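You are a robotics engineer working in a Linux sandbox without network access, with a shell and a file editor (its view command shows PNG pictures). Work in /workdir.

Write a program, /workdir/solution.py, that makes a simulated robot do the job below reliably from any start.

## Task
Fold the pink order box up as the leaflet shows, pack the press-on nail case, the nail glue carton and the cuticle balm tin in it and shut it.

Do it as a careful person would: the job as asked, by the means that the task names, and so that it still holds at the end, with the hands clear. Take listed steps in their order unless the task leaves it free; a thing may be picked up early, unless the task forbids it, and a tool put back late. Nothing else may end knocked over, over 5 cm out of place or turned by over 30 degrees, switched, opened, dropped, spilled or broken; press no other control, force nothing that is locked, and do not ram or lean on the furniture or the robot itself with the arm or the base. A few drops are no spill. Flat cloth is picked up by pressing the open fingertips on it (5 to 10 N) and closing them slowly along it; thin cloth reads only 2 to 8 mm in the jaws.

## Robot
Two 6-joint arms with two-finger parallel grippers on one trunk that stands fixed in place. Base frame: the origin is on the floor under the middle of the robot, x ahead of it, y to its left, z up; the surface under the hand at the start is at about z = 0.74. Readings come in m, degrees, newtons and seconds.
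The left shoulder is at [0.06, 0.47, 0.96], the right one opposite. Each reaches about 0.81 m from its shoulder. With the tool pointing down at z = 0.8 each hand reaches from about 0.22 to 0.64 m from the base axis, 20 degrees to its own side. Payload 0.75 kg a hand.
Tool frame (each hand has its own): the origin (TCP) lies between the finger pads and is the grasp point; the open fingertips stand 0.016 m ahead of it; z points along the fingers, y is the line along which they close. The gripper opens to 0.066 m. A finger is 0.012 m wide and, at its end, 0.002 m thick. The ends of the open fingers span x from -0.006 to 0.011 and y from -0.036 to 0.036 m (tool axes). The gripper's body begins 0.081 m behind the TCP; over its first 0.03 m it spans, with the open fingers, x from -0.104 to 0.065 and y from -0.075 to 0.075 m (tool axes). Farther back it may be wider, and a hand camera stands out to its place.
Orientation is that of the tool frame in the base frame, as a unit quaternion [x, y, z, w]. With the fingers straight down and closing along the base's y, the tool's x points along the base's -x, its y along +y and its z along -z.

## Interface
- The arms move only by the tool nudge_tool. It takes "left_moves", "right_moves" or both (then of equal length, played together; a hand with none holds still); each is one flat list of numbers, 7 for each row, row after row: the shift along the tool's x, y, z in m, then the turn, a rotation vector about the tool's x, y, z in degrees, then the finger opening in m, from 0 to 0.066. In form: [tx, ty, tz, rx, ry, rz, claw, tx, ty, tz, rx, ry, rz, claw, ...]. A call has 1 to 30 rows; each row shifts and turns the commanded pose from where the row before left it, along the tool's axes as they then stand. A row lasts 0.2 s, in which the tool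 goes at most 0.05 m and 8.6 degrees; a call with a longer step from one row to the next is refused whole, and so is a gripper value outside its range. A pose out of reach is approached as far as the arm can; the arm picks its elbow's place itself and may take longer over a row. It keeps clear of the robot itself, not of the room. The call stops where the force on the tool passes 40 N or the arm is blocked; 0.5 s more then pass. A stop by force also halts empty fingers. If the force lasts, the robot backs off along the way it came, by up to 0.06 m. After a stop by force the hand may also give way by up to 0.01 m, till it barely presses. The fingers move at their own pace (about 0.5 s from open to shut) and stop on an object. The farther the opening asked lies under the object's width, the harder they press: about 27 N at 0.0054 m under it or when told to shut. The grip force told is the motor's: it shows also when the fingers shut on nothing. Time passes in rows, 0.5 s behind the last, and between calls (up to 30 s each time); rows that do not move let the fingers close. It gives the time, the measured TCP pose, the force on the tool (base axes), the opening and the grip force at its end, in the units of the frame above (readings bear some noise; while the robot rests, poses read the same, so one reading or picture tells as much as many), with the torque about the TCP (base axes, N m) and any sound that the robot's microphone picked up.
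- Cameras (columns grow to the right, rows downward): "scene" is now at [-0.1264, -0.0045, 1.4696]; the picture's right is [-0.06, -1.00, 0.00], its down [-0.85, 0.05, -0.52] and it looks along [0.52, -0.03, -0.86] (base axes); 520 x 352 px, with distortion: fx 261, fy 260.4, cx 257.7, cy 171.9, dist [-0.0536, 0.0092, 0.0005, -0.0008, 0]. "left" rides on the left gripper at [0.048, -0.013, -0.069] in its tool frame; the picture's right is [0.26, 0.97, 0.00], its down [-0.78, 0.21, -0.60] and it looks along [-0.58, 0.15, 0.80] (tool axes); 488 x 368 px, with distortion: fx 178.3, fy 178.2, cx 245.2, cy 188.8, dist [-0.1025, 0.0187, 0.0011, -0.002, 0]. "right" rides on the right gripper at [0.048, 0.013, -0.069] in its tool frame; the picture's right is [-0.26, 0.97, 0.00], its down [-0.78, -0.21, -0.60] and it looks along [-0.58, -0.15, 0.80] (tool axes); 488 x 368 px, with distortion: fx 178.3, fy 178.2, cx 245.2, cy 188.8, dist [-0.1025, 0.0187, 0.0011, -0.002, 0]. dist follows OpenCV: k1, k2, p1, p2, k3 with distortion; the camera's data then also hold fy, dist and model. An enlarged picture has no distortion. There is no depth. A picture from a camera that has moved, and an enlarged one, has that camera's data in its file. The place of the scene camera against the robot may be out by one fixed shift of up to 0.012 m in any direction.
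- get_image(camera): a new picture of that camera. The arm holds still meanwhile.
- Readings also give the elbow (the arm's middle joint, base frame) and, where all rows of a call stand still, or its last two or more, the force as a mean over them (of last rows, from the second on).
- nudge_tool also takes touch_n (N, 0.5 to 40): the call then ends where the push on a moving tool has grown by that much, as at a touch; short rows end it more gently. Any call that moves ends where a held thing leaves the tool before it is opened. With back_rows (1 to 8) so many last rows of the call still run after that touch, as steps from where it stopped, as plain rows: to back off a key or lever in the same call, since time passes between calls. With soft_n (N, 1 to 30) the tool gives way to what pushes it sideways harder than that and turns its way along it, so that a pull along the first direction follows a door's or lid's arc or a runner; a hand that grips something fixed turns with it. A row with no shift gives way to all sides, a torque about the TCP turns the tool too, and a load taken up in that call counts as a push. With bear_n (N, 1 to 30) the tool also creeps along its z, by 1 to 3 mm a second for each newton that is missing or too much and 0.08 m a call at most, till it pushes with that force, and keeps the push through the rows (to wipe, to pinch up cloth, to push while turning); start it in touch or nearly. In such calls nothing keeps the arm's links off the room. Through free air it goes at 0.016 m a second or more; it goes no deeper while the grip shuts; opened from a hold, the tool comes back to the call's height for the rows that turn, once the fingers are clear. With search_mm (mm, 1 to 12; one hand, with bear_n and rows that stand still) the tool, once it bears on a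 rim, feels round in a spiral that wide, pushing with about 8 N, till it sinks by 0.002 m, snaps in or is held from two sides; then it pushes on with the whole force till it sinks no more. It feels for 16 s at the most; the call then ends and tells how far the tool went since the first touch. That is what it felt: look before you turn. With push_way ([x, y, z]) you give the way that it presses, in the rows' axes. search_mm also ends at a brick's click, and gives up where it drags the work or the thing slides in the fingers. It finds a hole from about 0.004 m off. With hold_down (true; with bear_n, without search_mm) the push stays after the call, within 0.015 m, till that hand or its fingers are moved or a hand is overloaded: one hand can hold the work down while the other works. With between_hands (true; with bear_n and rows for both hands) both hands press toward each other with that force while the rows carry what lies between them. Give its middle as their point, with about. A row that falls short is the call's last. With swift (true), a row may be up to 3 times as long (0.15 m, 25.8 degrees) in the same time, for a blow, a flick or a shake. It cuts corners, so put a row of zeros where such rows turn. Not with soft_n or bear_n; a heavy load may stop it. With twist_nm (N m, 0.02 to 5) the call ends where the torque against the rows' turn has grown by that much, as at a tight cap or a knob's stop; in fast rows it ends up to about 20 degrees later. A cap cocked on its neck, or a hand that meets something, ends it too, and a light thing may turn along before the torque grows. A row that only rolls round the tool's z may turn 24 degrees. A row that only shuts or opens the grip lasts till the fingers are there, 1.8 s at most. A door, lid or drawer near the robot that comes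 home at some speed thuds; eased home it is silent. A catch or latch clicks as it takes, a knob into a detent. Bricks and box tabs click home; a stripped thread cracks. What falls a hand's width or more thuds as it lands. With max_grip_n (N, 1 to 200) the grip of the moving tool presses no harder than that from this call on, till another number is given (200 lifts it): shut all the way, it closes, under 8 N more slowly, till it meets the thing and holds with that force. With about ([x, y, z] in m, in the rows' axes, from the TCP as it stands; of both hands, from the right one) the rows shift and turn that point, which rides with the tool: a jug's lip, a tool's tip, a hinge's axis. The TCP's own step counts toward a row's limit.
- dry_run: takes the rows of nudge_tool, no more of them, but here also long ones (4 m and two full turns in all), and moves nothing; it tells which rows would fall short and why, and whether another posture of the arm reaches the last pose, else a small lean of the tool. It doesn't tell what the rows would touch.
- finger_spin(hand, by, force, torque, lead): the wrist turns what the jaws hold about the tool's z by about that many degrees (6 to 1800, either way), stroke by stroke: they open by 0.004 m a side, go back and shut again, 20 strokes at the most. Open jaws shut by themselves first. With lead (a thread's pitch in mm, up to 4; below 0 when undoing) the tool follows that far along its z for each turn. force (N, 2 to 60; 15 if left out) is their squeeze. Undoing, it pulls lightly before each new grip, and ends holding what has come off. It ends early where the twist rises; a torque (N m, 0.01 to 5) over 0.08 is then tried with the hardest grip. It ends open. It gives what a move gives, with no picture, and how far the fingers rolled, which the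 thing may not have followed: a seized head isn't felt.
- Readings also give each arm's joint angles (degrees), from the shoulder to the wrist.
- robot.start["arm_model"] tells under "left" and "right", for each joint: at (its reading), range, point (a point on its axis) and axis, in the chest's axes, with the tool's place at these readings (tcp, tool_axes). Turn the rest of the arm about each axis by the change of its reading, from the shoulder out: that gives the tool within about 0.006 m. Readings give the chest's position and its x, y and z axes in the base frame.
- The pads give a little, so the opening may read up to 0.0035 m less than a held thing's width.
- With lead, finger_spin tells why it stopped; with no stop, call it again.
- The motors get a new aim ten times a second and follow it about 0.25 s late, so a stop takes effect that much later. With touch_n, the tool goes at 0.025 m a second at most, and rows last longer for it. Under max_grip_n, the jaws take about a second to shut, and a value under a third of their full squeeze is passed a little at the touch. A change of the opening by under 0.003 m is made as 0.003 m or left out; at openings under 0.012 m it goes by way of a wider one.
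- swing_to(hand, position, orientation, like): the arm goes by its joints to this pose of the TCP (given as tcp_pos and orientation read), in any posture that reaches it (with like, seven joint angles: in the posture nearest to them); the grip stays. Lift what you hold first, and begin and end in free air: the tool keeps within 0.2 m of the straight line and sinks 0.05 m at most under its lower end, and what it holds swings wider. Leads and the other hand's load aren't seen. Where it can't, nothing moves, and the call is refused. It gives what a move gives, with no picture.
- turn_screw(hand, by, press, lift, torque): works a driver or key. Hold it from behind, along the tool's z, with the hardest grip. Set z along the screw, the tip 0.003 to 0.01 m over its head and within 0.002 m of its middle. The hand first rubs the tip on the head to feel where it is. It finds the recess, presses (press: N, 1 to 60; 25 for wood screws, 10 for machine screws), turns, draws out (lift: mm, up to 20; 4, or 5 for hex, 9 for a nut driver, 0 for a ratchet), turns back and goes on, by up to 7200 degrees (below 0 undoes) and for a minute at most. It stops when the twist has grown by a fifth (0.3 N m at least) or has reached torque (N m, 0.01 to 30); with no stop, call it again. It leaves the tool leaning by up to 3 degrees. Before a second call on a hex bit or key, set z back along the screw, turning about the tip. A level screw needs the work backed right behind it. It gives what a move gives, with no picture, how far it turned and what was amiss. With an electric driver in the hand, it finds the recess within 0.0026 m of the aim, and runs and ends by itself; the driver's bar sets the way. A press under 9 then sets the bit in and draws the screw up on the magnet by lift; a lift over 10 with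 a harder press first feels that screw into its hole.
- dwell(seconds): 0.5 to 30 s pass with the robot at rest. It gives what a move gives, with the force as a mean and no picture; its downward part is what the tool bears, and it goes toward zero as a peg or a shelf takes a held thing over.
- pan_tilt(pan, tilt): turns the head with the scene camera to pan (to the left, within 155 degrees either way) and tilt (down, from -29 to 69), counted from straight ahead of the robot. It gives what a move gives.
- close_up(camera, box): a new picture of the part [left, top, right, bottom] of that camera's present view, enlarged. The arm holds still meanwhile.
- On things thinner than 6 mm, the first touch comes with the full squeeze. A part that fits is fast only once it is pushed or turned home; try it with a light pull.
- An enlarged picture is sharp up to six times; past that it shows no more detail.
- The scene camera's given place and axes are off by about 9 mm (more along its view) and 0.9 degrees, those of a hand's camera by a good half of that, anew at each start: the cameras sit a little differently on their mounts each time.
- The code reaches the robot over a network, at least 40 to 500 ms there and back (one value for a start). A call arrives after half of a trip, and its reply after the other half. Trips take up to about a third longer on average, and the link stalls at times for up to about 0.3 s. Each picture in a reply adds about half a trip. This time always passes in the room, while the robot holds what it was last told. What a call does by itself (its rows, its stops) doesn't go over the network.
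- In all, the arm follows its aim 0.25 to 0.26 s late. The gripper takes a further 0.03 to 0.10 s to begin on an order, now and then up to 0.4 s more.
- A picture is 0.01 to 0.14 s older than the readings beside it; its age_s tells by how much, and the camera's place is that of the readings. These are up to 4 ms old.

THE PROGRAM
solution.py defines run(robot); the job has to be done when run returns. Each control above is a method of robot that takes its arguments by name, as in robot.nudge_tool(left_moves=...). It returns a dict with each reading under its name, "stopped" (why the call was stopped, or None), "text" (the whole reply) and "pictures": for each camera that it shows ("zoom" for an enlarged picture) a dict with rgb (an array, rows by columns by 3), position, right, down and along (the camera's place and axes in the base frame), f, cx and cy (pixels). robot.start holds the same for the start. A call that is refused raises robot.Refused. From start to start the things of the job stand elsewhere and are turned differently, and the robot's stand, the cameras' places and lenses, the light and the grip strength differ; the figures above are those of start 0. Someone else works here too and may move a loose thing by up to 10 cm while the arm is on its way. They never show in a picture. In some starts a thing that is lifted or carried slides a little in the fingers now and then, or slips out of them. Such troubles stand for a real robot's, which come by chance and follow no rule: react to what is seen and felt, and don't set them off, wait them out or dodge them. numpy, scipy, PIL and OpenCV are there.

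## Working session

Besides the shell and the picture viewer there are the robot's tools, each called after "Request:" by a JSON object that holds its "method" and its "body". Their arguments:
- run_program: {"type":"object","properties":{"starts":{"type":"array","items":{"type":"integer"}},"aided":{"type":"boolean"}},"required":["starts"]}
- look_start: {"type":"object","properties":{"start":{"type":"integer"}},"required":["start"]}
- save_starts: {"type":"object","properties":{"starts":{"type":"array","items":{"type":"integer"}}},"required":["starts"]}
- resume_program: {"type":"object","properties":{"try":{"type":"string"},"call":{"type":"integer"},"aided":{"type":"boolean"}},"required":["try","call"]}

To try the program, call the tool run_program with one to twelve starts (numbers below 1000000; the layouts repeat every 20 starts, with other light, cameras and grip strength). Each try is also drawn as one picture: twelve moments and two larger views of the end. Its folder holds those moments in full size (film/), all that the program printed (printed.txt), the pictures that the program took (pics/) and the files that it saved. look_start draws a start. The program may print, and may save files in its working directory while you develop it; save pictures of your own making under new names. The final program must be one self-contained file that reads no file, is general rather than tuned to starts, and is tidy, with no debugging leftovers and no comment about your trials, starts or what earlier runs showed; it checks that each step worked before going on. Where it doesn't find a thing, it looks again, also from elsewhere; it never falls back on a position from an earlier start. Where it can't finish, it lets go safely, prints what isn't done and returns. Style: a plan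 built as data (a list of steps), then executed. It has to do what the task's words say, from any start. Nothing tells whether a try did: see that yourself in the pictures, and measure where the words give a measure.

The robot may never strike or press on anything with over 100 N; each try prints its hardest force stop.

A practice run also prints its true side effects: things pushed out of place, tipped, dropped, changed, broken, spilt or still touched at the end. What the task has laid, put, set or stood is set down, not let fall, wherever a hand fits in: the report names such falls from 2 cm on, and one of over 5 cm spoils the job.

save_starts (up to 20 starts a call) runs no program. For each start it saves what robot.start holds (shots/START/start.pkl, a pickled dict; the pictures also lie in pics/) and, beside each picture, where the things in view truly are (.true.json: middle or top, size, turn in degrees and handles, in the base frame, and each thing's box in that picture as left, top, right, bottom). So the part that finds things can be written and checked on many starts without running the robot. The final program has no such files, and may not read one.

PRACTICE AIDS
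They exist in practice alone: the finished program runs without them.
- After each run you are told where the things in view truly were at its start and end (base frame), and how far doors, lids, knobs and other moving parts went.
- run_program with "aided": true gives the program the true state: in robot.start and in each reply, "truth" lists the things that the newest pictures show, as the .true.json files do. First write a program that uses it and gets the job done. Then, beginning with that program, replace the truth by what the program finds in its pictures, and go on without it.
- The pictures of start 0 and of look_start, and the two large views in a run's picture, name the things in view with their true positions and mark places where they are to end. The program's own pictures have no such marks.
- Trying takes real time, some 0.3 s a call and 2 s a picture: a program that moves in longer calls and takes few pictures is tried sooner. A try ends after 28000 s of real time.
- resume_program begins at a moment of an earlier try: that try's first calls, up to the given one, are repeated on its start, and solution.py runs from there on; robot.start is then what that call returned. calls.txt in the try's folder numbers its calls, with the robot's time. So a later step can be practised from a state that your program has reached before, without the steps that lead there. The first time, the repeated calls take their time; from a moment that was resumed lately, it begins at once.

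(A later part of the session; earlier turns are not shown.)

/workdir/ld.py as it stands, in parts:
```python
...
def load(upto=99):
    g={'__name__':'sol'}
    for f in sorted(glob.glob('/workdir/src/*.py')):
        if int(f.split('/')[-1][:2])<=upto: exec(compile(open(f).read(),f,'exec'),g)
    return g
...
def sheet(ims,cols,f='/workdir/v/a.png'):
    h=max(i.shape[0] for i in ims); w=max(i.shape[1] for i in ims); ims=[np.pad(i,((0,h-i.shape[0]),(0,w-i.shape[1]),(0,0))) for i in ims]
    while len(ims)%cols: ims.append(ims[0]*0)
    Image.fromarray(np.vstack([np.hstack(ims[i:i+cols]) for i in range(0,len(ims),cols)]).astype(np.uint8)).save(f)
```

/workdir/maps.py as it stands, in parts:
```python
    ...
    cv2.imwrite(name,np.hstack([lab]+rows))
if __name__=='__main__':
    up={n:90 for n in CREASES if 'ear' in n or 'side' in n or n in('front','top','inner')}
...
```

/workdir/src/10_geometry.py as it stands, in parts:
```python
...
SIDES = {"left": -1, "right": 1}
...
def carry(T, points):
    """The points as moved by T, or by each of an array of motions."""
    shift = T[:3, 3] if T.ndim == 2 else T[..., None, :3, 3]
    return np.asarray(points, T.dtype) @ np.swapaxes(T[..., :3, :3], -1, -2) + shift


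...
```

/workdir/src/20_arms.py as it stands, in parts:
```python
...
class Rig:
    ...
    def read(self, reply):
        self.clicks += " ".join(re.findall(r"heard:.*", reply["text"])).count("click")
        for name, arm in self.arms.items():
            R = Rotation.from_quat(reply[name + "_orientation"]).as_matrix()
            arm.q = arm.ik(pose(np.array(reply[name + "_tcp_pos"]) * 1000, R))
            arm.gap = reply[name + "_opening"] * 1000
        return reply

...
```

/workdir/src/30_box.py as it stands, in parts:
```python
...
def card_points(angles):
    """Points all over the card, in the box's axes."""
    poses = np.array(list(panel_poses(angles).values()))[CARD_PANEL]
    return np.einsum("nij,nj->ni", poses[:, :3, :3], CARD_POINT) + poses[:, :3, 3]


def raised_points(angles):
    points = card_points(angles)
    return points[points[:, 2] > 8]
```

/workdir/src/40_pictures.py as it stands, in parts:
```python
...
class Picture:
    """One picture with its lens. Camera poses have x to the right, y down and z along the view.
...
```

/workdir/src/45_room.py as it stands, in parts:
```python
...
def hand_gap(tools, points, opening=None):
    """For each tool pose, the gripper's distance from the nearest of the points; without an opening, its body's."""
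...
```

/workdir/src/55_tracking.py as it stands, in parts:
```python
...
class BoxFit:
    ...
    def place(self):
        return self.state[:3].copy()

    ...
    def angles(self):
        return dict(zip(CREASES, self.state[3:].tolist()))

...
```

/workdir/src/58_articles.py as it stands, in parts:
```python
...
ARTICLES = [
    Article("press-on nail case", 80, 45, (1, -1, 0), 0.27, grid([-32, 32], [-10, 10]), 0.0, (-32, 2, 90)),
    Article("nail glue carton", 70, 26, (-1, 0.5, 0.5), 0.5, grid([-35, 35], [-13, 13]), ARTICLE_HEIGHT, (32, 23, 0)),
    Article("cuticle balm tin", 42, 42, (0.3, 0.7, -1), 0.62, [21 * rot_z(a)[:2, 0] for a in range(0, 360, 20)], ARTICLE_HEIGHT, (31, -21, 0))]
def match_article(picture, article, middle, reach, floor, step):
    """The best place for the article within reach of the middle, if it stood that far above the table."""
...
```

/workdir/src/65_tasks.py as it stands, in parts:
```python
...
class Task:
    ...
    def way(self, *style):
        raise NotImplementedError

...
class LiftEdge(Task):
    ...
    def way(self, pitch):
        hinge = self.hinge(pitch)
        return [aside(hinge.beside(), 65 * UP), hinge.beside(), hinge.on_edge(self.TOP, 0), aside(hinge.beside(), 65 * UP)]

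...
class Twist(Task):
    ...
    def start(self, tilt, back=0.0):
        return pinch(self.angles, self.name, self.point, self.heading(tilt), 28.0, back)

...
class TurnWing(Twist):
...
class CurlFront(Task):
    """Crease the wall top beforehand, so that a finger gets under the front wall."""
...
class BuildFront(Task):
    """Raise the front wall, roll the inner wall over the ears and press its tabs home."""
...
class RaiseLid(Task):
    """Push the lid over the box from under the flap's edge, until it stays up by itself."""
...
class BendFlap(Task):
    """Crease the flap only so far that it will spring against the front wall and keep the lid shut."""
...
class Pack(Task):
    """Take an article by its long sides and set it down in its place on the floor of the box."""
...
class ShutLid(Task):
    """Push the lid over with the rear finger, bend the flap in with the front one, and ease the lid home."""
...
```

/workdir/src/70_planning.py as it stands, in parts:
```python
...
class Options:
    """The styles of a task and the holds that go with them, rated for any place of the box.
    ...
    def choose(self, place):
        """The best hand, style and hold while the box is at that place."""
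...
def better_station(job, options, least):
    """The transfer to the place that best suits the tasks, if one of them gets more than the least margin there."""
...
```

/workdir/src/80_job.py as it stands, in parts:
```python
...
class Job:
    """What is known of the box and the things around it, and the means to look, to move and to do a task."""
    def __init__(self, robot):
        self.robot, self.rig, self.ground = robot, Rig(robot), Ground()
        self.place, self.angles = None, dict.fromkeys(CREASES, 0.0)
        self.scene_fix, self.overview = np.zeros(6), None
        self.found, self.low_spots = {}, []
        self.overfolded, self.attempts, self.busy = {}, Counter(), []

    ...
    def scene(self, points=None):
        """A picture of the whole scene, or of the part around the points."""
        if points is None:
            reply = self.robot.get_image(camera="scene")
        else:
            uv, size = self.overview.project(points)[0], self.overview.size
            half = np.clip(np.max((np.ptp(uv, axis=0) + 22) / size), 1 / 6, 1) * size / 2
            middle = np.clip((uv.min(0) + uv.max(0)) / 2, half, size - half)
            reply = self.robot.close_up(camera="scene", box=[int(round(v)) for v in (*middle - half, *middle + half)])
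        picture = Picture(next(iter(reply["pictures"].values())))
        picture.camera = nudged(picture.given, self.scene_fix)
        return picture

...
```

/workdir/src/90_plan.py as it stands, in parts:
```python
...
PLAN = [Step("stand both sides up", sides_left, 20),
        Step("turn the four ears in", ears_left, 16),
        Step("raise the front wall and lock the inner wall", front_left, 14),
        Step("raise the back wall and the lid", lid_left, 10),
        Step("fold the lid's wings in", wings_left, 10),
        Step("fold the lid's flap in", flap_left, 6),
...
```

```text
truly, at the end (base frame, m): pink order box middle [0.316, -0.151, 0.741], turned -138.0 degrees; press-on nail case middle [0.505, 0.005, 0.756], turned -137.0 degrees; pink order box inside top [0.318, -0.152, 0.743], turned -138.0 degrees; nail glue carton middle [0.451, 0.064, 0.756], turned -137.0 degrees; cuticle balm tin middle [0.4, 0.119, 0.756], turned -137.0 degrees; pink order box right lid wing middle [0.365, -0.347, 0.741], turned to 0.0 degrees (shut 90.0, open 0.0); pink order box right back ear middle [0.298, -0.288, 0.741], turned to 0.0 degrees (shut 90.0, open 0.0); pink order box right side middle [0.238, -0.221, 0.741], turned to -0.0 degrees (shut 90.0, open 0.0); pink order box lid middle [0.433, -0.282, 0.741], turned to -0.0 degrees (shut 90.0, open 0.0); pink order box back wall middle [0.377, -0.218, 0.741], turned to -0.0 degrees (shut 90.0, open 0.0); pink order box lid flap middle [0.487, -0.342, 0.741], turned to 0.0 degrees (shut 90.0, open 0.0); pink order box right front ear middle [0.177, -0.152, 0.741], turned to -0.0 degrees (shut 90.0, open 0.0); order box leaflet middle [0.636, -0.415, 0.873], turned -133.0 degrees; pink order box left lid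 wing middle [0.506, -0.221, 0.741], turned to 0.0 degrees (shut 90.0, open 0.0); pink order box left back ear middle [0.454, -0.148, 0.741], turned to 0.0 degrees (shut 90.0, open 0.0); pink order box front wall middle [0.256, -0.084, 0.741], turned to -0.0 degrees (shut 90.0, open 0.0)
truly, parts that move: pink order box right side turns from 90 (shut) to 0 (open) degrees: -0 at the start, -0 to -0 on the way, -0 at the end; pink order box back wall turns from 90 (shut) to 0 (open) degrees: -0 at the start, -0 to -0 on the way, -0 at the end; pink order box front wall turns from 90 (shut) to 0 (open) degrees: -0 at the start, -0 to -0 on the way, -0 at the end; pink order box right back ear turns from 90 (shut) to 0 (open) degrees: 0 at the start, 0 to 0 on the way, 0 at the end; pink order box left side turns from 90 (shut) to 0 (open) degrees: -0 at the start, -0 to -0 on the way, -0 at the end; pink order box wall top turns from 90 (shut) to 0 (open) degrees: -0 at the start, -0 to -0 on the way, -0 at the end; pink order box right front ear turns from 90 (shut) to 0 (open) degrees: -0 at the start, -0 to -0 on the way, -0 at the end; pink order box left back ear turns from 90 (shut) to 0 (open) degrees: 0 at the start, 0 to 0 on the way, 0 at the end
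  cal [ 312.8 -147.8 -137.3] worst 0.22 142 [82, 79, 151, 126, 153, 150, 129, 123, 143, 137, 138, 134]
END 55 pics 17 t 138.9

start 7: the program ran to its end; ended at 138 s after 58 calls; force stops 0; side effects: none; picture: runs/072_start7/film.png
truly, at the start (base frame, m): pink order box middle [0.302, -0.144, 0.741], turned -128.0 degrees; press-on nail case middle [0.526, -0.034, 0.756], turned -129.0 degrees; pink order box inside top [0.304, -0.145, 0.743], turned -128.0 degrees; nail glue carton middle [0.464, 0.017, 0.756], turned -129.0 degrees; cuticle balm tin middle [0.406, 0.064, 0.756], turned -129.0 degrees; pink order box lid middle [0.44, -0.252, 0.741], turned to -0.0 degrees (shut 90.0, open 0.0); pink order box lid flap middle [0.503, -0.302, 0.741], turned to 0.0 degrees (shut 90.0, open 0.0); pink order box right lid wing middle [0.384, -0.328, 0.741], turned to 0.0 degrees (shut 90.0, open 0.0); pink order box back wall middle [0.373, -0.199, 0.741], turned to -0.0 degrees (shut 90.0, open 0.0); pink order box left lid wing middle [0.501, -0.179, 0.741], turned to 0.0 degrees (shut 90.0, open 0.0); order box leaflet middle [0.6, -0.425, 0.873], turned -132.0 degrees; pink order box right back ear middle [0.308, -0.282, 0.741], turned to 0.0 degrees (shut 90.0, open 0.0); pink order box left back ear middle [0.438, -0.117, 0.741], turned to 0.0 degrees (shut 90.0, open 0.0); pink order box right side middle [0.237, -0.226, 0.741], turned to -0.0 degrees (shut 90.0, open 0.0); pink order box left side middle [0.367, -0.061, 0.741], turned to -0.0 degrees (shut 90.0, open 0.0); pink order box left front ear middle [0.295, -0.004, 0.741], turned to -0.0 degrees (shut 90.0, open 0.0)
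truly, at the end (base frame, m): pink order box middle [0.302, -0.144, 0.741], turned -128.0 degrees; press-on nail case middle [0.526, -0.034, 0.756], turned -129.0 degrees; pink order box inside top [0.304, -0.145, 0.743], turned -128.0 degrees; nail glue carton middle [0.464, 0.017, 0.756], turned -129.0 degrees; cuticle balm tin middle [0.406, 0.064, 0.756], turned -129.0 degrees; pink order box right lid wing middle [0.384, -0.328, 0.741], turned to 0.0 degrees (shut 90.0, open 0.0); pink order box right back ear middle [0.308, -0.282, 0.741], turned to 0.0 degrees (shut 90.0, open 0.0); pink order box right side middle [0.237, -0.226, 0.741], turned to -0.0 degrees (shut 90.0, open 0.0); pink order box lid middle [0.44, -0.252, 0.741], turned to -0.0 degrees (shut 90.0, open 0.0); pink order box back wall middle [0.373, -0.199, 0.741], turned to -0.0 degrees (shut 90.0, open 0.0); order box leaflet middle [0.6, -0.425, 0.873], turned -132.0 degrees; pink order box lid flap middle [0.503, -0.302, 0.741], turned to 0.0 degrees (shut 90.0, open 0.0); pink order box right front ear middle [0.165, -0.169, 0.741], turned to -0.0 degrees (shut 90.0, open 0.0); pink order box left lid wing middle [0.501, -0.179, 0.741], turned to 0.0 degrees (shut 90.0, open 0.0); pink order box front wall middle [0.231, -0.088, 0.741], turned to -0.0 degrees (shut 90.0, open 0.0); pink order box left back ear middle [0.438, -0.117, 0.741], turned to 0.0 degrees (shut 90.0, open 0.0)
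truly, parts that move: pink order box lid turns from 90 (shut) to 0 (open) degrees: -0 at the start, -0 to -0 on the way, -0 at the end; pink order box lid flap turns from 90 (shut) to 0 (open) degrees: 0 at the start, 0 to 0 on the way, 0 at the end; pink order box right lid wing turns from 90 (shut) to 0 (open) degrees: 0 at the start, 0 to 0 on the way, 0 at the end; pink order box back wall turns from 90 (shut) to 0 (open) degrees: -0 at the start, -0 to -0 on the way, -0 at the end; pink order box left lid wing turns from 90 (shut) to 0 (open) degrees: 0 at the start, 0 to 0 on the way, 0 at the end; pink order box right back ear turns from 90 (shut) to 0 (open) degrees: 0 at the start, 0 to 0 on the way, 0 at the end; pink order box left back ear turns from 90 (shut) to 0 (open) degrees: 0 at the start, 0 to 0 on the way, 0 at the end; pink order box right side turns from 90 (shut) to 0 (open) degrees: -0 at the start, -0 to -0 on the way, -0 at the end
  cal [ 297.9 -139.8 -127.6] worst 0.20 134 [129, 110, 134, 151, 155, 158, 61, 150, 124, 74, 112, 97]
END 58 pics 17 t 135.2

start 8: the program ran to its end; ended at 132 s after 56 calls; force stops 0; side effects: none; picture: runs/072_start8/film.png
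truly, at the start (base frame, m): pink order box middle [0.333, -0.131, 0.741], turned -126.0 degrees; press-on nail case middle [0.542, -0.033, 0.756], turned -145.0 degrees; pink order box inside top [0.334, -0.132, 0.743], turned -126.0 degrees; nail glue carton middle [0.496, 0.032, 0.756], turned -145.0 degrees; cuticle balm tin middle [0.452, 0.093, 0.756], turned -145.0 degrees; pink order box right side middle [0.27, -0.215, 0.741], turned to -0.0 degrees (shut 90.0, open 0.0); pink order box right back ear middle [0.343, -0.268, 0.741], turned to 0.0 degrees (shut 90.0, open 0.0); pink order box back wall middle [0.405, -0.184, 0.741], turned to -0.0 degrees (shut 90.0, open 0.0); pink order box left front ear middle [0.321, 0.009, 0.741], turned to -0.0 degrees (shut 90.0, open 0.0); pink order box front wall middle [0.26, -0.077, 0.741], turned to -0.0 degrees (shut 90.0, open 0.0); pink order box right front ear middle [0.196, -0.16, 0.741], turned to -0.0 degrees (shut 90.0, open 0.0); pink order box wall top middle [0.239, -0.061, 0.741], turned to -0.0 degrees (shut 90.0, open 0.0); pink order box left side middle [0.395, -0.046, 0.741], turned to -0.0 degrees (shut 90.0, open 0.0); pink order box inner wall middle [0.217, -0.045, 0.741], turned to 0.0 degrees (shut 90.0, open 0.0); order board middle [0.496, 0.032, 0.744], turned -145.0 degrees; pink order box lid middle [0.474, -0.235, 0.741], turned to -0.0 degrees (shut 90.0, open 0.0)
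truly, at the end (base frame, m): pink order box middle [0.333, -0.131, 0.741], turned -126.0 degrees; press-on nail case middle [0.542, -0.033, 0.756], turned -145.0 degrees; pink order box inside top [0.334, -0.132, 0.743], turned -126.0 degrees; nail glue carton middle [0.496, 0.032, 0.756], turned -145.0 degrees; cuticle balm tin middle [0.452, 0.093, 0.756], turned -145.0 degrees; pink order box right back ear middle [0.343, -0.268, 0.741], turned to 0.0 degrees (shut 90.0, open 0.0); pink order box right lid wing middle [0.42, -0.312, 0.741], turned to 0.0 degrees (shut 90.0, open 0.0); pink order box right side middle [0.27, -0.215, 0.741], turned to -0.0 degrees (shut 90.0, open 0.0); pink order box back wall middle [0.405, -0.184, 0.741], turned to -0.0 degrees (shut 90.0, open 0.0); order box leaflet middle [0.602, -0.457, 0.873], turned -147.0 degrees; pink order box lid middle [0.474, -0.235, 0.741], turned to -0.0 degrees (shut 90.0, open 0.0); pink order box right front ear middle [0.196, -0.16, 0.741], turned to -0.0 degrees (shut 90.0, open 0.0); pink order box lid flap middle [0.539, -0.282, 0.741], turned to 0.0 degrees (shut 90.0, open 0.0); pink order box front wall middle [0.26, -0.077, 0.741], turned to -0.0 degrees (shut 90.0, open 0.0); pink order box left lid wing middle [0.532, -0.16, 0.741], turned to 0.0 degrees (shut 90.0, open 0.0); pink order box wall top middle [0.239, -0.061, 0.741], turned to -0.0 degrees (shut 90.0, open 0.0)
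truly, parts that move: pink order box right side turns from 90 (shut) to 0 (open) degrees: -0 at the start, -0 to -0 on the way, -0 at the end; pink order box right back ear turns from 90 (shut) to 0 (open) degrees: 0 at the start, 0 to 0 on the way, 0 at the end; pink order box back wall turns from 90 (shut) to 0 (open) degrees: -0 at the start, -0 to -0 on the way, -0 at the end; pink order box left front ear turns from 90 (shut) to 0 (open) degrees: -0 at the start, -0 to -0 on the way, -0 at the end; pink order box front wall turns from 90 (shut) to 0 (open) degrees: -0 at the start, -0 to -0 on the way, -0 at the end; pink order box right front ear turns from 90 (shut) to 0 (open) degrees: -0 at the start, -0 to -0 on the way, -0 at the end; pink order box wall top turns from 90 (shut) to 0 (open) degrees: -0 at the start, -0 to -0 on the way, -0 at the end; pink order box left side turns from 90 (shut) to 0 (open) degrees: -0 at the start, -0 to -0 on the way, -0 at the end
  cal [ 324.5 -129.4 -126.5] worst 0.20 146 [150, 146, 153, 163, 186, 167, 155, 150, 148, 116, 126, 122]
END 56 pics 17 t 129.6

start 9: the program ran to its end; ended at 138 s after 55 calls; force stops 0; side effects: none; picture: runs/072_start9/film.png
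truly, at the start (base frame, m): pink order box middle [0.31, -0.149, 0.741], turned -139.0 degrees; press-on nail case middle [0.494, -0.006, 0.756], turned -141.0 degrees; pink order box inside top [0.311, -0.15, 0.743], turned -139.0 degrees; nail glue carton middle [0.443, 0.056, 0.756], turned -141.0 degrees; cuticle balm tin middle [0.396, 0.114, 0.756], turned -141.0 degrees; pink order box left front ear middle [0.328, -0.01, 0.741], turned to -0.0 degrees (shut 90.0, open 0.0); order board middle [0.443, 0.056, 0.744], turned -141.0 degrees; pink order box back wall middle [0.37, -0.217, 0.741], turned to -0.0 degrees (shut 90.0, open 0.0); pink order box right back ear middle [0.291, -0.286, 0.741], turned to 0.0 degrees (shut 90.0, open 0.0); pink order box lid middle [0.426, -0.28, 0.741], turned to -0.0 degrees (shut 90.0, open 0.0); pink order box right side middle [0.232, -0.219, 0.741], turned to -0.0 degrees (shut 90.0, open 0.0); pink order box right lid wing middle [0.358, -0.345, 0.741], turned to 0.0 degrees (shut 90.0, open 0.0); pink order box left side middle [0.389, -0.079, 0.741], turned to -0.0 degrees (shut 90.0, open 0.0); pink order box left back ear middle [0.448, -0.147, 0.741], turned to 0.0 degrees (shut 90.0, open 0.0); pink order box inner wall middle [0.215, -0.041, 0.741], turned to 0.0 degrees (shut 90.0, open 0.0); pink order box wall top middle [0.233, -0.061, 0.741], turned to -0.0 degrees (shut 90.0, open 0.0)
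truly, at the end (base frame, m): pink order box middle [0.31, -0.149, 0.741], turned -139.0 degrees; press-on nail case middle [0.494, -0.006, 0.756], turned -141.0 degrees; pink order box inside top [0.311, -0.15, 0.743], turned -139.0 degrees; nail glue carton middle [0.443, 0.056, 0.756], turned -141.0 degrees; cuticle balm tin middle [0.396, 0.114, 0.756], turned -141.0 degrees; pink order box right lid wing middle [0.358, -0.345, 0.741], turned to 0.0 degrees (shut 90.0, open 0.0); pink order box right back ear middle [0.291, -0.286, 0.741], turned to 0.0 degrees (shut 90.0, open 0.0); pink order box lid middle [0.426, -0.28, 0.741], turned to -0.0 degrees (shut 90.0, open 0.0); pink order box right side middle [0.232, -0.219, 0.741], turned to -0.0 degrees (shut 90.0, open 0.0); pink order box back wall middle [0.37, -0.217, 0.741], turned to -0.0 degrees (shut 90.0, open 0.0); pink order box lid flap middle [0.48, -0.341, 0.741], turned to 0.0 degrees (shut 90.0, open 0.0); order box leaflet middle [0.619, -0.452, 0.873], turned -150.0 degrees; pink order box right front ear middle [0.17, -0.149, 0.741], turned to -0.0 degrees (shut 90.0, open 0.0); pink order box left lid wing middle [0.499, -0.22, 0.741], turned to 0.0 degrees (shut 90.0, open 0.0); pink order box left back ear middle [0.448, -0.147, 0.741], turned to 0.0 degrees (shut 90.0, open 0.0); pink order box front wall middle [0.251, -0.081, 0.741], turned to -0.0 degrees (shut 90.0, open 0.0)
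truly, parts that move: pink order box left front ear turns from 90 (shut) to 0 (open) degrees: -0 at the start, -0 to -0 on the way, -0 at the end; pink order box back wall turns from 90 (shut) to 0 (open) degrees: -0 at the start, -0 to -0 on the way, -0 at the end; pink order box right back ear turns from 90 (shut) to 0 (open) degrees: 0 at the start, 0 to 0 on the way, 0 at the end; pink order box lid turns from 90 (shut) to 0 (open) degrees: -0 at the start, -0 to -0 on the way, -0 at the end; pink order box right side turns from 90 (shut) to 0 (open) degrees: -0 at the start, -0 to -0 on the way, -0 at the end; pink order box right lid wing turns from 90 (shut) to 0 (open) degrees: 0 at the start, 0 to 0 on the way, 0 at the end; pink order box left side turns from 90 (shut) to 0 (open) degrees: -0 at the start, -0 to -0 on the way, -0 at the end; pink order box left back ear turns from 90 (shut) to 0 (open) degrees: 0 at the start, 0 to 0 on the way, 0 at the end
  cal [ 306.8 -147.1 -138.3] worst 0.21 138 [137, 152, 147, 141, 170, 160, 128, 130, 124, 132, 156, 116]
END 55 pics 17 t 134.8

start 19: the program ran to its end; ended at 145 s after 58 calls; force stops 0; side effects: none; picture: runs/072_start19/film.png
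truly, at the start (base frame, m): pink order box middle [0.359, 0.096, 0.741], turned -107.0 degrees; press-on nail case middle [0.453, 0.309, 0.756], turned -89.0 degrees; pink order box inside top [0.361, 0.095, 0.743], turned -107.0 degrees; nail glue carton middle [0.373, 0.308, 0.756], turned -89.0 degrees; cuticle balm tin middle [0.298, 0.307, 0.756], turned -89.0 degrees; pink order box right front ear middle [0.241, 0.021, 0.741], turned to -0.0 degrees (shut 90.0, open 0.0); pink order box right side middle [0.329, -0.005, 0.741], turned to -0.0 degrees (shut 90.0, open 0.0); pink order box front wall middle [0.273, 0.121, 0.741], turned to -0.0 degrees (shut 90.0, open 0.0); pink order box wall top middle [0.247, 0.129, 0.741], turned to -0.0 degrees (shut 90.0, open 0.0); pink order box inner wall middle [0.221, 0.137, 0.741], turned to 0.0 degrees (shut 90.0, open 0.0); pink order box right back ear middle [0.415, -0.03, 0.741], turned to 0.0 degrees (shut 90.0, open 0.0); pink order box back wall middle [0.446, 0.07, 0.741], turned to -0.0 degrees (shut 90.0, open 0.0); pink order box left front ear middle [0.3, 0.223, 0.741], turned to -0.0 degrees (shut 90.0, open 0.0); pink order box left side middle [0.389, 0.196, 0.741], turned to -0.0 degrees (shut 90.0, open 0.0); order board middle [0.373, 0.308, 0.744], turned -89.0 degrees; pink order box right lid wing middle [0.503, -0.046, 0.741], turned to 0.0 degrees (shut 90.0, open 0.0)
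truly, at the end (base frame, m): pink order box middle [0.359, 0.096, 0.741], turned -107.0 degrees; press-on nail case middle [0.453, 0.309, 0.756], turned -89.0 degrees; pink order box inside top [0.361, 0.095, 0.743], turned -107.0 degrees; nail glue carton middle [0.373, 0.308, 0.756], turned -89.0 degrees; cuticle balm tin middle [0.298, 0.307, 0.756], turned -89.0 degrees; order board middle [0.373, 0.308, 0.744], turned -89.0 degrees; pink order box left front ear middle [0.3, 0.223, 0.741], turned to -0.0 degrees (shut 90.0, open 0.0); pink order box left side middle [0.389, 0.196, 0.741], turned to -0.0 degrees (shut 90.0, open 0.0); pink order box inner wall middle [0.221, 0.137, 0.741], turned to 0.0 degrees (shut 90.0, open 0.0); pink order box wall top middle [0.247, 0.129, 0.741], turned to -0.0 degrees (shut 90.0, open 0.0); towel middle [0.533, 0.594, 0.762], its own corners [[0.627, 0.651, 0.744], [0.539, 0.599, 0.743], [0.374, 0.561, 0.763], [0.589, 0.666, 0.758]], 30% lying open; pink order box front wall middle [0.273, 0.121, 0.741], turned to -0.0 degrees (shut 90.0, open 0.0); pink order box left back ear middle [0.475, 0.171, 0.741], turned to 0.0 degrees (shut 90.0, open 0.0); pink order box back wall middle [0.446, 0.07, 0.741], turned to -0.0 degrees (shut 90.0, open 0.0)
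truly, parts that move: pink order box right front ear turns from 90 (shut) to 0 (open) degrees: -0 at the start, -0 to -0 on the way, -0 at the end; pink order box right side turns from 90 (shut) to 0 (open) degrees: -0 at the start, -0 to -0 on the way, -0 at the end; pink order box front wall turns from 90 (shut) to 0 (open) degrees: -0 at the start, -0 to -0 on the way, -0 at the end; pink order box wall top turns from 90 (shut) to 0 (open) degrees: -0 at the start, -0 to -0 on the way, -0 at the end; pink order box inner wall turns from 90 (shut) to 0 (open) degrees: 0 at the start, 0 to 0 on the way, 0 at the end; pink order box right back ear turns from 90 (shut) to 0 (open) degrees: 0 at the start, 0 to 0 on the way, 0 at the end; pink order box back wall turns from 90 (shut) to 0 (open) degrees: -0 at the start, -0 to -0 on the way, -0 at the end; pink order box left front ear turns from 90 (shut) to 0 (open) degrees: -0 at the start, -0 to -0 on the way, -0 at the end
  cal [ 358.    97.9 -106.7] worst 0.15 151 [137, 151, 155, 138, 161, 132, 102, 131, 159, 120, 125, 85]
END 58 pics 17 t 142.0
```

```bash
cd /workdir && cat > tp.py <<'EOF'
"""offline planner test: python3 tp.py starts..."""
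from ld import *
import ld, zlib
G=ld.load(); globals().update({k:v for k,v in G.items() if not k.startswith('__')})
class R:
    Refused=KeyError
def getjob(n,ck=None):
    st=pickle.load(open(f'shots/{n%20}/start.pkl','rb')); r=R(); r.start=st; job=Job(r)
    f=ck or min(glob.glob(f'runs/0[67]*_start{n}/ck_5?.pkl')); s=pickle.loads(zlib.decompress(open(f,'rb').read()))
    for k,v in s.pop('arms').items(): vars(job.rig.arms[k]).update(v)
    vars(job.ground).update({k: v.astype(float) if v.dtype.kind=='f' else v for k,v in s.pop('ground').items()})
    job.place,job.angles,job.scene_fix=s['place'],s['angles'],s['scene_fix']
    p=Picture(st['pictures']['scene'])
    job.found={a.name:match_article(p,a,np.array([480.,0]),480,8,3.) for a in ARTICLES}
    return job
def sim(n):
    job=getjob(n); packed=set(); out=[f'{n}: {job.place}']
    def arts(job): return [Pack(job,a) for a in ARTICLES if a.name not in packed][:1]
    for step in PLAN:
        moved=False; line=[]; t0=time.time()
        for _ in range(step.rounds):
            tasks=(arts if 'pack' in step.goal else step.tasks)(job)
            if not tasks: break
            options=[Options(t) for t in tasks]; ch=[o.choose(job.place) for o in options]; k=int(np.argmax([min(c.margin,9) for c in ch])); c=ch[k]
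            if c.margin<(3 if moved else 9):
                tr=better_station(job,options,max(c.margin+2,0))
                if tr: job.place=tr.route[-1]; moved=True; line.append(f'({c.margin:.0f})>>{tr.arm.name[0]}{job.place.round().astype(int).tolist()}'.replace(' ','')); continue
                line.append('NOMOVE')
            moved=False; line.append(f"{''.join(w[0] for w in tasks[k].name.split())}:{c.worker.name[0].upper()}{c.style[0]}m{c.margin:.0f}"); job.angles.update(tasks[k].outcome); packed.add(tasks[k].name)
        out.append(' '.join(line)+(' %.0fs'%(time.time()-t0) if time.time()-t0>15 else ''))
    print(' | '.join(out),flush=True)
if __name__=='__main__':
    for n in sys.argv[1:]: sim(int(n))
EOF
cat > q.py <<'EOF'
from tp import *
ims=[]
for n in (0,1,2,3,4,5,7,9,19):
    job=getjob(n); g=job.ground; im=np.full(g.taken.shape+(3,),230,np.uint8); im[g.taken]=(90,90,200); im[g.tall]=(200,60,60)
    for p in carry(job.box,card_points(job.angles)): im[int(p[0]/5),int((p[1]+800)/5)]=(230,0,200)
    im[36]=0
    ims.append(cv2.resize(np.ascontiguousarray(im[::-1,::-1]),None,fx=1.3,fy=1.3))
sheet(ims,3)
EOF
python3 q.py && (python3 tp.py 5 0 > o1.txt & python3 tp.py 19 2 > o2.txt; wait; cat o1.txt o2.txt)
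```

```text
5: [ 321.  -138.8 -146.2] | lse:L24m13 ls:L16m19 (1)>>r[337,-123,-142] rse:R24m16 (-9)>>r[369,-107,-130] rs:R0m18 | lbe:R0m16 rbe:R0m22 rfe:R0m14 (1)>>r[321,-107,-118] lfe:L0m20 | (-6)>>r[353,-107,-130] iwe:L-24m16 (-11)>>r[369,-107,-134] wt:L-16m14 NOMOVE fw:L-24m8 | (6)>>r[369,-91,-130] le:R-8m17 (-13)>>r[337,-75,-142] bw:R0m17 | NOMOVE rw:R27m1 (-13)>>r[305,-171,-154] NOMOVE lw:R27m1 | (8)>>r[305,-139,-158] f:R0m16 | pnc:R-30m13 ngc:R-30m11 NOMOVE cbt:R-30m-2 | (-3)>>r[321,-139,-170] l:R-16m6
0: [ 335.1 -199.2 -127.7] | rse:R0m11 (-9)>>r[367,-151,-128] lse:L24m14 ls:R0m13 rs:R0m22 | lbe:R0m22 rbe:R0m22 rfe:R0m14 (1)>>r[367,-183,-172] lfe:R0m16 | iwe:L16m17 (-14)>>r[319,-135,-176] wt:L16m14 NOMOVE fw:L24m8 | le:R0m14 bw:R0m15 | (-5)>>r[335,-119,-180] NOMOVE rw:R27m1 (-5)>>r[303,-183,-160] NOMOVE lw:R27m1 17s | (1)>>r[319,-151,-148] f:R0m16 | pnc:R-30m16 ngc:R-30m12 NOMOVE cbt:R-22m-2 | (-1)>>r[351,-151,-160] l:R16m6
19: [ 357.6   97.8 -106.8] | lse:L0m22 ls:L0m18 rse:R-24m16 rs:R0m18 | lbe:L0m16 rfe:L0m17 (5)>>l[358,82,-127] rbe:R0m18 lfe:L0m22 | iwe:L-24m12 (-5)>>l[358,50,-147] wt:L0m14 NOMOVE fw:L-24m8 | le:R0m22 bw:R-8m19 | NOMOVE rw:R27m1 (-12)>>l[310,114,-111] NOMOVE lw:L27m1 | f:R-24m12 | pnc:L0m16 ngc:L0m16 NOMOVE cbt:L0m-2 | (-16)>>l[358,98,-91] (0)>>l[358,98,-87] l:L16m4 16s
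2: [ 328.5 -139.1 -164.7] | lse:R0m16 ls:R0m21 (-6)>>r[345,-107,-145] rse:R16m16 (-0)>>r[377,-91,-133] rs:R0m18 | rbe:R0m22 rfe:R0m14 (5)>>r[329,-91,-145] lbe:R0m22 lfe:L0m17 | iwe:L-16m19 (-7)>>r[329,-155,-205] wt:L24m16 NOMOVE fw:L24m8 | (-24)>>r[329,-123,-185] le:R0m19 bw:R0m15 | NOMOVE rw:R27m1 (-5)>>r[329,-155,-165] NOMOVE lw:R27m1 | f:R0m13 | pnc:R-30m16 ngc:R-30m13 NOMOVE cbt:R-30m-2 | (-1)>>r[345,-155,-169] l:R16m6
```

View /workdir/v/a.png

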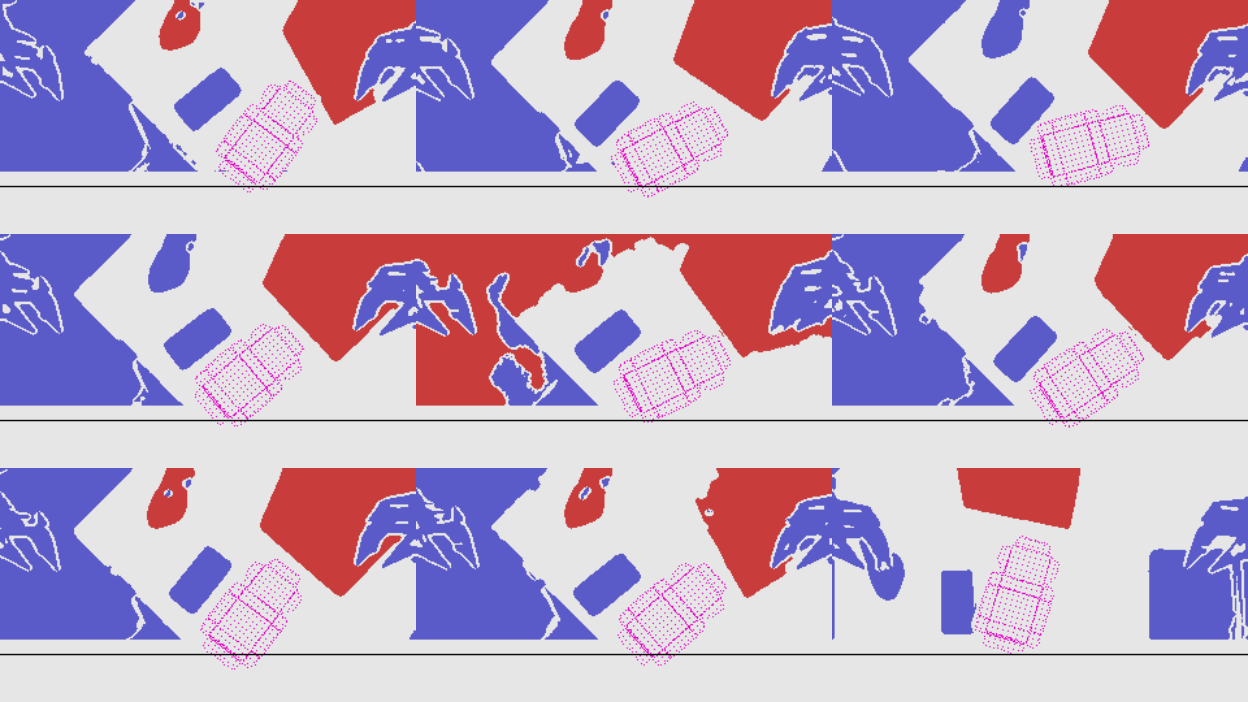

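```bash
cd /workdir && cat > dg.py <<'EOF'
from tp import *
def state(job,upto):
    A=job.angles
    for s in SIDES: A.update({s+' side':89.5,s+' front ear':89.5,s+' back ear':90.})
    if upto=='front': A.update(CurlFront.outcome); return
    A.update(BuildFront.outcome); A.update(RaiseLid.outcome)
    if upto=='wings': return
    for s in SIDES: A[s+' wing']=90.
    if upto=='flap': return
    A.update(BendFlap.outcome)
def diag(task,place=None,show=3):
    job=task.job; o=Options(task); ways={s:task.way(*s) for s in task.styles}; W=ways[task.styles[0]]
    shapes=[raised_points({**task.angles,**w.angles}) for w in W]
    body=np.array([hand_gap(o.tools[:,k],s)-3 for k,s in enumerate(shapes)]).T
    fing=np.array([hand_gap(o.tools[:,k],s,o.openings[k]) for k,s in enumerate(shapes)]).T
    print('==',task.name)
    for v in range(min(len(o.variants),show*2)):
        print(o.variants[v],'body',body[v].round().astype(int),'fing' ,fing[v].round().astype(int) if task.among_walls else '','pair',None if task.holds is None else o.pairs[v].max().round())
    return o
if __name__=='__main__':
    job=getjob(5); state(job,'front'); diag(BuildFront('fw',job))
    state(job,'wings'); diag(TurnWing(job,'left')); diag(TurnWing(job,'right'))
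    state(job,'pack')
    for a in ARTICLES: diag(Pack(job,a),show=4)
    diag(ShutLid('lid',job))
EOF
python3 dg.py
```

```text
== fw
((0,), 0) body [57 26 40 37 31 46 40 57] fing  pair 8.0
((0,), 1) body [57 26 40 37 31 46 40 57] fing  pair 8.0
((8,), 0) body [57 30 39 33 27 42 36 57] fing  pair 8.0
((8,), 1) body [57 20 35 35 30 44 35 57] fing  pair 8.0
((-8,), 0) body [57 20 35 35 30 44 35 57] fing  pair 8.0
((-8,), 1) body [57 30 39 33 27 42 36 57] fing  pair 8.0
== left wing
((27,), 0) body [57 45 44 41 35 29 14 -5 57] fing  pair 34.0
((27,), 1) body [57 57 57 57 52 34 14  1 57] fing  pair 47.0
((35,), 0) body [57 54 54 50 44 38 14 -9 57] fing  pair 24.0
((35,), 1) body [57 57 57 57 57 44 14 -5 57] fing  pair 40.0
== right wing
((27,), 0) body [57 57 57 57 52 36 14  1 57] fing  pair 48.0
((27,), 1) body [57 45 44 41 35 29 14 -5 57] fing  pair 35.0
((35,), 0) body [57 57 57 57 57 44 14 -5 57] fing  pair 40.0
((35,), 1) body [57 54 54 51 45 38 14 -9 57] fing  pair 24.0
== press-on nail case
((0, 0, 0), 0) body [56 23 56] fing [31  3 31] pair None
((0, 0, 0), 1) body [57 41 57] fing [31  3 31] pair None
((0, 0, 180), 0) body [57 41 57] fing [31  3 31] pair None
((0, 0, 180), 1) body [56 23 56] fing [31  3 31] pair None
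((12, 0, 0), 0) body [27 16 27] fing [30  3 30] pair None
((12, 0, 0), 1) body [57 29 57] fing [31  3 31] pair None
((12, 0, 180), 0) body [57 38 57] fing [31  3 31] pair None
((12, 0, 180), 1) body [57 26 57] fing [31  3 31] pair None
== nail glue carton
((0, 0, 0), 0) body [56 20 56] fing [36  3 36] pair None
((0, 0, 0), 1) body [57 26 57] fing [36  3 36] pair None
((0, 0, 180), 0) body [57 26 57] fing [36  3 36] pair None
((0, 0, 180), 1) body [56 20 56] fing [36  3 36] pair None
((12, 0, 0), 0) body [49 13 49] fing [36  3 36] pair None
((12, 0, 0), 1) body [50 14 50] fing [37  3 37] pair None
((12, 0, 180), 0) body [57 38 57] fing [37  3 37] pair None
((12, 0, 180), 1) body [57 32 57] fing [36  3 36] pair None
== cuticle balm tin
((0, 0, 0), 0) body [57 41 57] fing [26 -6 26] pair None
((0, 0, 0), 1) body [57 38 57] fing [26 -6 26] pair None
((0, 0, 180), 0) body [57 38 57] fing [26 -6 26] pair None
((0, 0, 180), 1) body [57 41 57] fing [26 -6 26] pair None
((0, 30, 0), 0) body [57 41 57] fing [26 -6 26] pair None
((0, 30, 0), 1) body [57 38 57] fing [26 -6 26] pair None
((0, 30, 180), 0) body [57 38 57] fing [26 -6 26] pair None
((0, 30, 180), 1) body [57 41 57] fing [26 -6 26] pair None
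== lid
((0, -25), 0) body [57 20 23 50 57 57 57 56 56 57 57] fing  pair -0.0
((0, -25), 1) body [57 20 23 50 57 57 57 56 56 57 57] fing  pair -2.0
((0, 0), 0) body [57 20 23 50 57 57 57 56 56 57 57] fing  pair -13.0
((0, 0), 1) body [57 20 23 50 57 57 57 56 56 57 57] fing  pair -11.0
((0, 25), 0) body [57 20 23 50 57 57 57 56 56 57 57] fing  pair -2.0
((0, 25), 1) body [57 20 23 50 57 57 57 56 56 57 57] fing  pair 4.0
```

```bash
cd /workdir && head -12 runs/066_start5/printed.txt | cut -c1-220; cat runs/068_start5/printed.txt | cut -c1-220 | head -30; tail -32 runs/068_start5/solution.py | cut -c1-250; grep -n "def top_hold" -A16 dev/debug.py | cut -c1-260
```

```text
   work (0, 0) [22. 42.]
   top hold (-25, 45, 45, 180) slack,other,walls,plate [23. -8.  4. 83.]
  hold err [-0.  -0.3  1.2] rot [-0.   0.1  0.2] F [  2. -10.  16.] gap 0.0
a err [-0.2  0.6 -1.7] gap 66.0 0.4
   SEE 557 scene box [0.322, -0.11, 0.741] -158.0 tilt 0; lid flap 58.3; wall top 81.6; front wall 90.5; inner wall 97.5; lid 39.5; left lid wing 88.9; right lid wing 88.6; left side 88.8; back wall 48.9; left back ear 9
b err [ 0.1  0.4 -1.2] gap 66.0 0.9
   SEE 559 scene lid 49.1; back wall 71.1; right side 90.3
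c err [-1.6  8.5  3.5] gap 66.0 0.6
   SEE 561 scene box [0.323, -0.11, 0.741] -158.0 tilt 0; lid flap 49.9; front wall 89.3; lid 64.7; back wall 82.5; left back ear 88.9
CHECKPOINT over call 561
d err [-2.7  3.   4.9] gap 48.300000000000004 2.5
   SEE 563 scene box [0.324, -0.109, 0.741] -160.0 tilt 0; lid flap 69.7; lid 68.1; back wall 83.6
d err [-0.6 -2.  10.8] gap 65.8 0.1
   SEE 563 scene box [0.323, -0.11, 0.741] -159.0 tilt 0; lid flap 55.4; wall top 81.6; front wall 89.4; inner wall 97.4; lid 65.5; left lid wing 88.8; left side 88.8; right lid wing 88.3; right side 90.3; back wall 82.7
e err [-1.6  3.4  0. ] gap 52.400000000000006 1.3
   SEE 565 scene lid flap 98.8; lid 72.6; back wall 84.6
f err [-1.4  3.3 -0.3] gap 49.0 1.3
   SEE 567 scene lid flap 108.3; lid 75.9; back wall 85.2
in err [-1.6  3.7 -0.3] gap 49.0 1.4
   SEE 569 scene lid flap 109.9; lid 79.3; back wall 85.8
CHECKPOINT in call 569
open err [-1.2  4.7 -3.7] gap 60.5 1.1
   SEE 571 scene lid flap 94.1; front wall 90.5; lid 82.0; back wall 86.9
down err [ 0.1  1.9 -2.3] gap 60.0 0.3
   SEE 573 scene lid flap 86.4; lid 93.6; left side 89.5; back wall 88.4
press err [ 0.5  2.1 -4. ] gap 59.8 0.1
   SEE 575 scene lid flap 85.0; lid 94.9
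CHECKPOINT pressed call 575
off err [ 1.4  0.3 -4.3] gap 60.0 0.1
   SEE 578 scene lid flap 84.3; back wall 87.5
   SEE 581 scene box [0.323, -0.111, 0.741] -159.0 tilt 0
   moved [-1.2  2.9] -1.2 now [ 316.7 -110.7 -159.1]
    if hold: hold_at(job, g, top_hold(job, g, W, [{'back': back_for(e), 'lid': e - back_for(e), 'flap': fl} for e, fl in ((130, 58), (140, 58), (150, 58), (154, 80), (158, 105))]), 8)
    else: away(job, g)
    hand = Hand(job, h, f, None); w = one[0]; hand.hop((w[0] + [0, 20, 90], *w[1:3])); hand.go([(w[0] + [0, 14, 0], *w[1:3])], settle=True)
    def run(ws, tag, speed=50):
        hand.go(ws, speed=speed, rest=2); print(tag, 'err', (hand.tip - ws[-1][0]).round(1), 'gap', hand.arm.gap, job.rig.reply[h + '_grasp_force']); look(job, 'scene', False)
    run(one[:6], 'a'); run(one[6:11], 'b')
    run(one[11:], 'c'); checkpoint(job, 'over')
    run(two[:4], 'd', 25); run(two[4:], 'e', 25); run(three, 'f', 25)
    T = job.rig.robot.truth; assert T['pink order box lid flap']['now'] > 88
    run(four[:3], 'g', 25); run(four[3:], 'h', 25); w = four[-1]
    run([(*w[:3], -8 * UP)], 'press'); hand.go([w[:3]]); run([(w[0] + 40 * UP, *w[1:3])], 'off'); job.rig.dwell(60); look(job)
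SAVED_CALL=561
SAVED='eJykvAd0JOd15yuZkmxpLa3Dei3t2rve9XuyvatdyX72c5I9Y0tWokgOOTkiAw10zjnniNQAOufcjUbo3GigMTPMIkWKopjjcGYYJkcmyd7/LVAbJT2f83DqFKq++qqqq7vq/u7/3vuV4RMLI5/9GPPn+fhuv+eO7/CH/Vr/H3ruEE1O+Fkf89xxH/5TwydF/GG+xH+35xNDIq6YafoEZ2xcwnT6OxF3p4U3xB3zsz7t+RUxiy/
def run(robot):
    job=restore(robot); h,g='right','left'; x=0.; p=0; hand=Hand(job,h,0,g); a=job.rig.arms[g]
    def run(ws, tag, speed=30):
        hand.go(ws, speed=speed, rest=2); print(tag, 'err', (hand.tip - ws[-1][0]).round(1), 'gap', hand.arm.gap, job.rig.reply[h + '_grasp_force']); look(job, 'scene', False)
    def W(e,f,F=None):
        w=tuck_way(e,f,x,p,50,27); F=2.5*max(0,f-58)/27*0.8 if F is None else F
        return w[0],w[1],min(66,w[2]),np.array([0,F,0.])
    run([W(149,58),W(151,66),W(152,75)],'d')
    run([W(153,85),W(154,95),W(155,105)],'e')
    run([W(157,110),W(159,112)],'f')
    run([W(161,112),W(163,112)],'in')
    checkpoint(job,'in')
    assert job.rig.robot.truth['pink order box lid flap']['now']>88
    B=lambda e: W(e,112)[0]
    w=W(163,112)
    run([(B(164),w[1],w[2]+6,-1*UP),(B(166),jaws(-90,-8,p),60,-1*UP)],'open')
    run([(B(e),jaws(-90,r,p),o,-F*UP) for e,r,o,F in ((168,0,60,1),(170,5,60,1),(173,10,60,2),(176,10,60,2),(180,10,60,3))],'down')
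    w=(B(180),jaws(-90,10,p),60.)
    run([(*w,-8*UP)],'press'); checkpoint(job,'pressed'); hand.go([w]); run([(w[0]+40*UP,*w[1:])],'off'); job.rig.dwell(60); look(job)
460:def top_hold(job, h, work, states):
461-    a = job.rig.arms[h]; V = [(x, az, t, sp) for x in (-25, 0, 25) for t in (25, 32, 38, 45) for az in range(30, 151, 15) for sp in range(0, 360, 15)]
462-    Ts = np.array([pose(np.r_[x, -63., 49.] - R @ lowtip(R, 0, 0), R) for x, az, t, sp in V for R in [aim(az, t, sp)]])
463-    W = job.box @ Ts; slack = a.slack(a.joints_for(W))
464-    other = shut_hand_gap(Ts, np.vstack([carry(T, hand_points(o, 30)) for T, o in work]))
465-    pts = np.vstack([raised_points(dict(job.angles, **s)) for s in states]); walls = shut_hand_gap(Ts, pts[(pts[:, 1] > -57.5) & (pts[:, 2] > 52)])
466-    plate = plate_gap(carry(W, hand_points(0))); across = np.abs(Ts[:, 1, 0]) / np.hypot(Ts[:, 0, 0], Ts[:, 1, 0])
467-    m = np.stack([2 * slack, other - 5, walls * 1.5, plate - 5], 1); v = np.minimum(m.min(1), 15) + 0.05 * np.minimum(m, 40).sum(1) - 0.1 * np.array([x[2] for x in V]) - 99 * (across < 0.7)
468-    k = v.argmax(); print('   top hold', V[k], 'slack,other,walls,plate', np.array([slack[k], other[k], walls[k], plate[k]]).round()); return Ts[k]
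469-def shut_plan(job, h, x):
470-    g = 'left' if h == 'right' else 'right'; e0 = job.angles['back'] + job.angles['lid']
471-    p, f, W = choose_work(job, h, lambda p: [shut_way(e, x, p)[:3] for e in np.linspace(e0, 180, 10)])
472-    return p, f, top_hold(job, g, W, [{'back': b, 'lid': e - b} for e in np.arange(120, 181, 4) for b in [np.interp(e, [0, 130, 150, 163, 180], [0, 70, 77, 81, 89])]])
473-def shut(job, h, x=0.):
474-    g = 'left' if h == 'right' else 'right'; e0 = job.angles['back'] + job.angles['lid']; p, f, H = shut_plan(job, h, x)
475-    a = job.rig.arms[g]; job.rig.move(g, [a.target], push=[0, 0, 0]); job.rig.move(g, [pose([0, 0, 110]) @ a.target])
476-    hold_at(job, g, H, 10); look(job)
```

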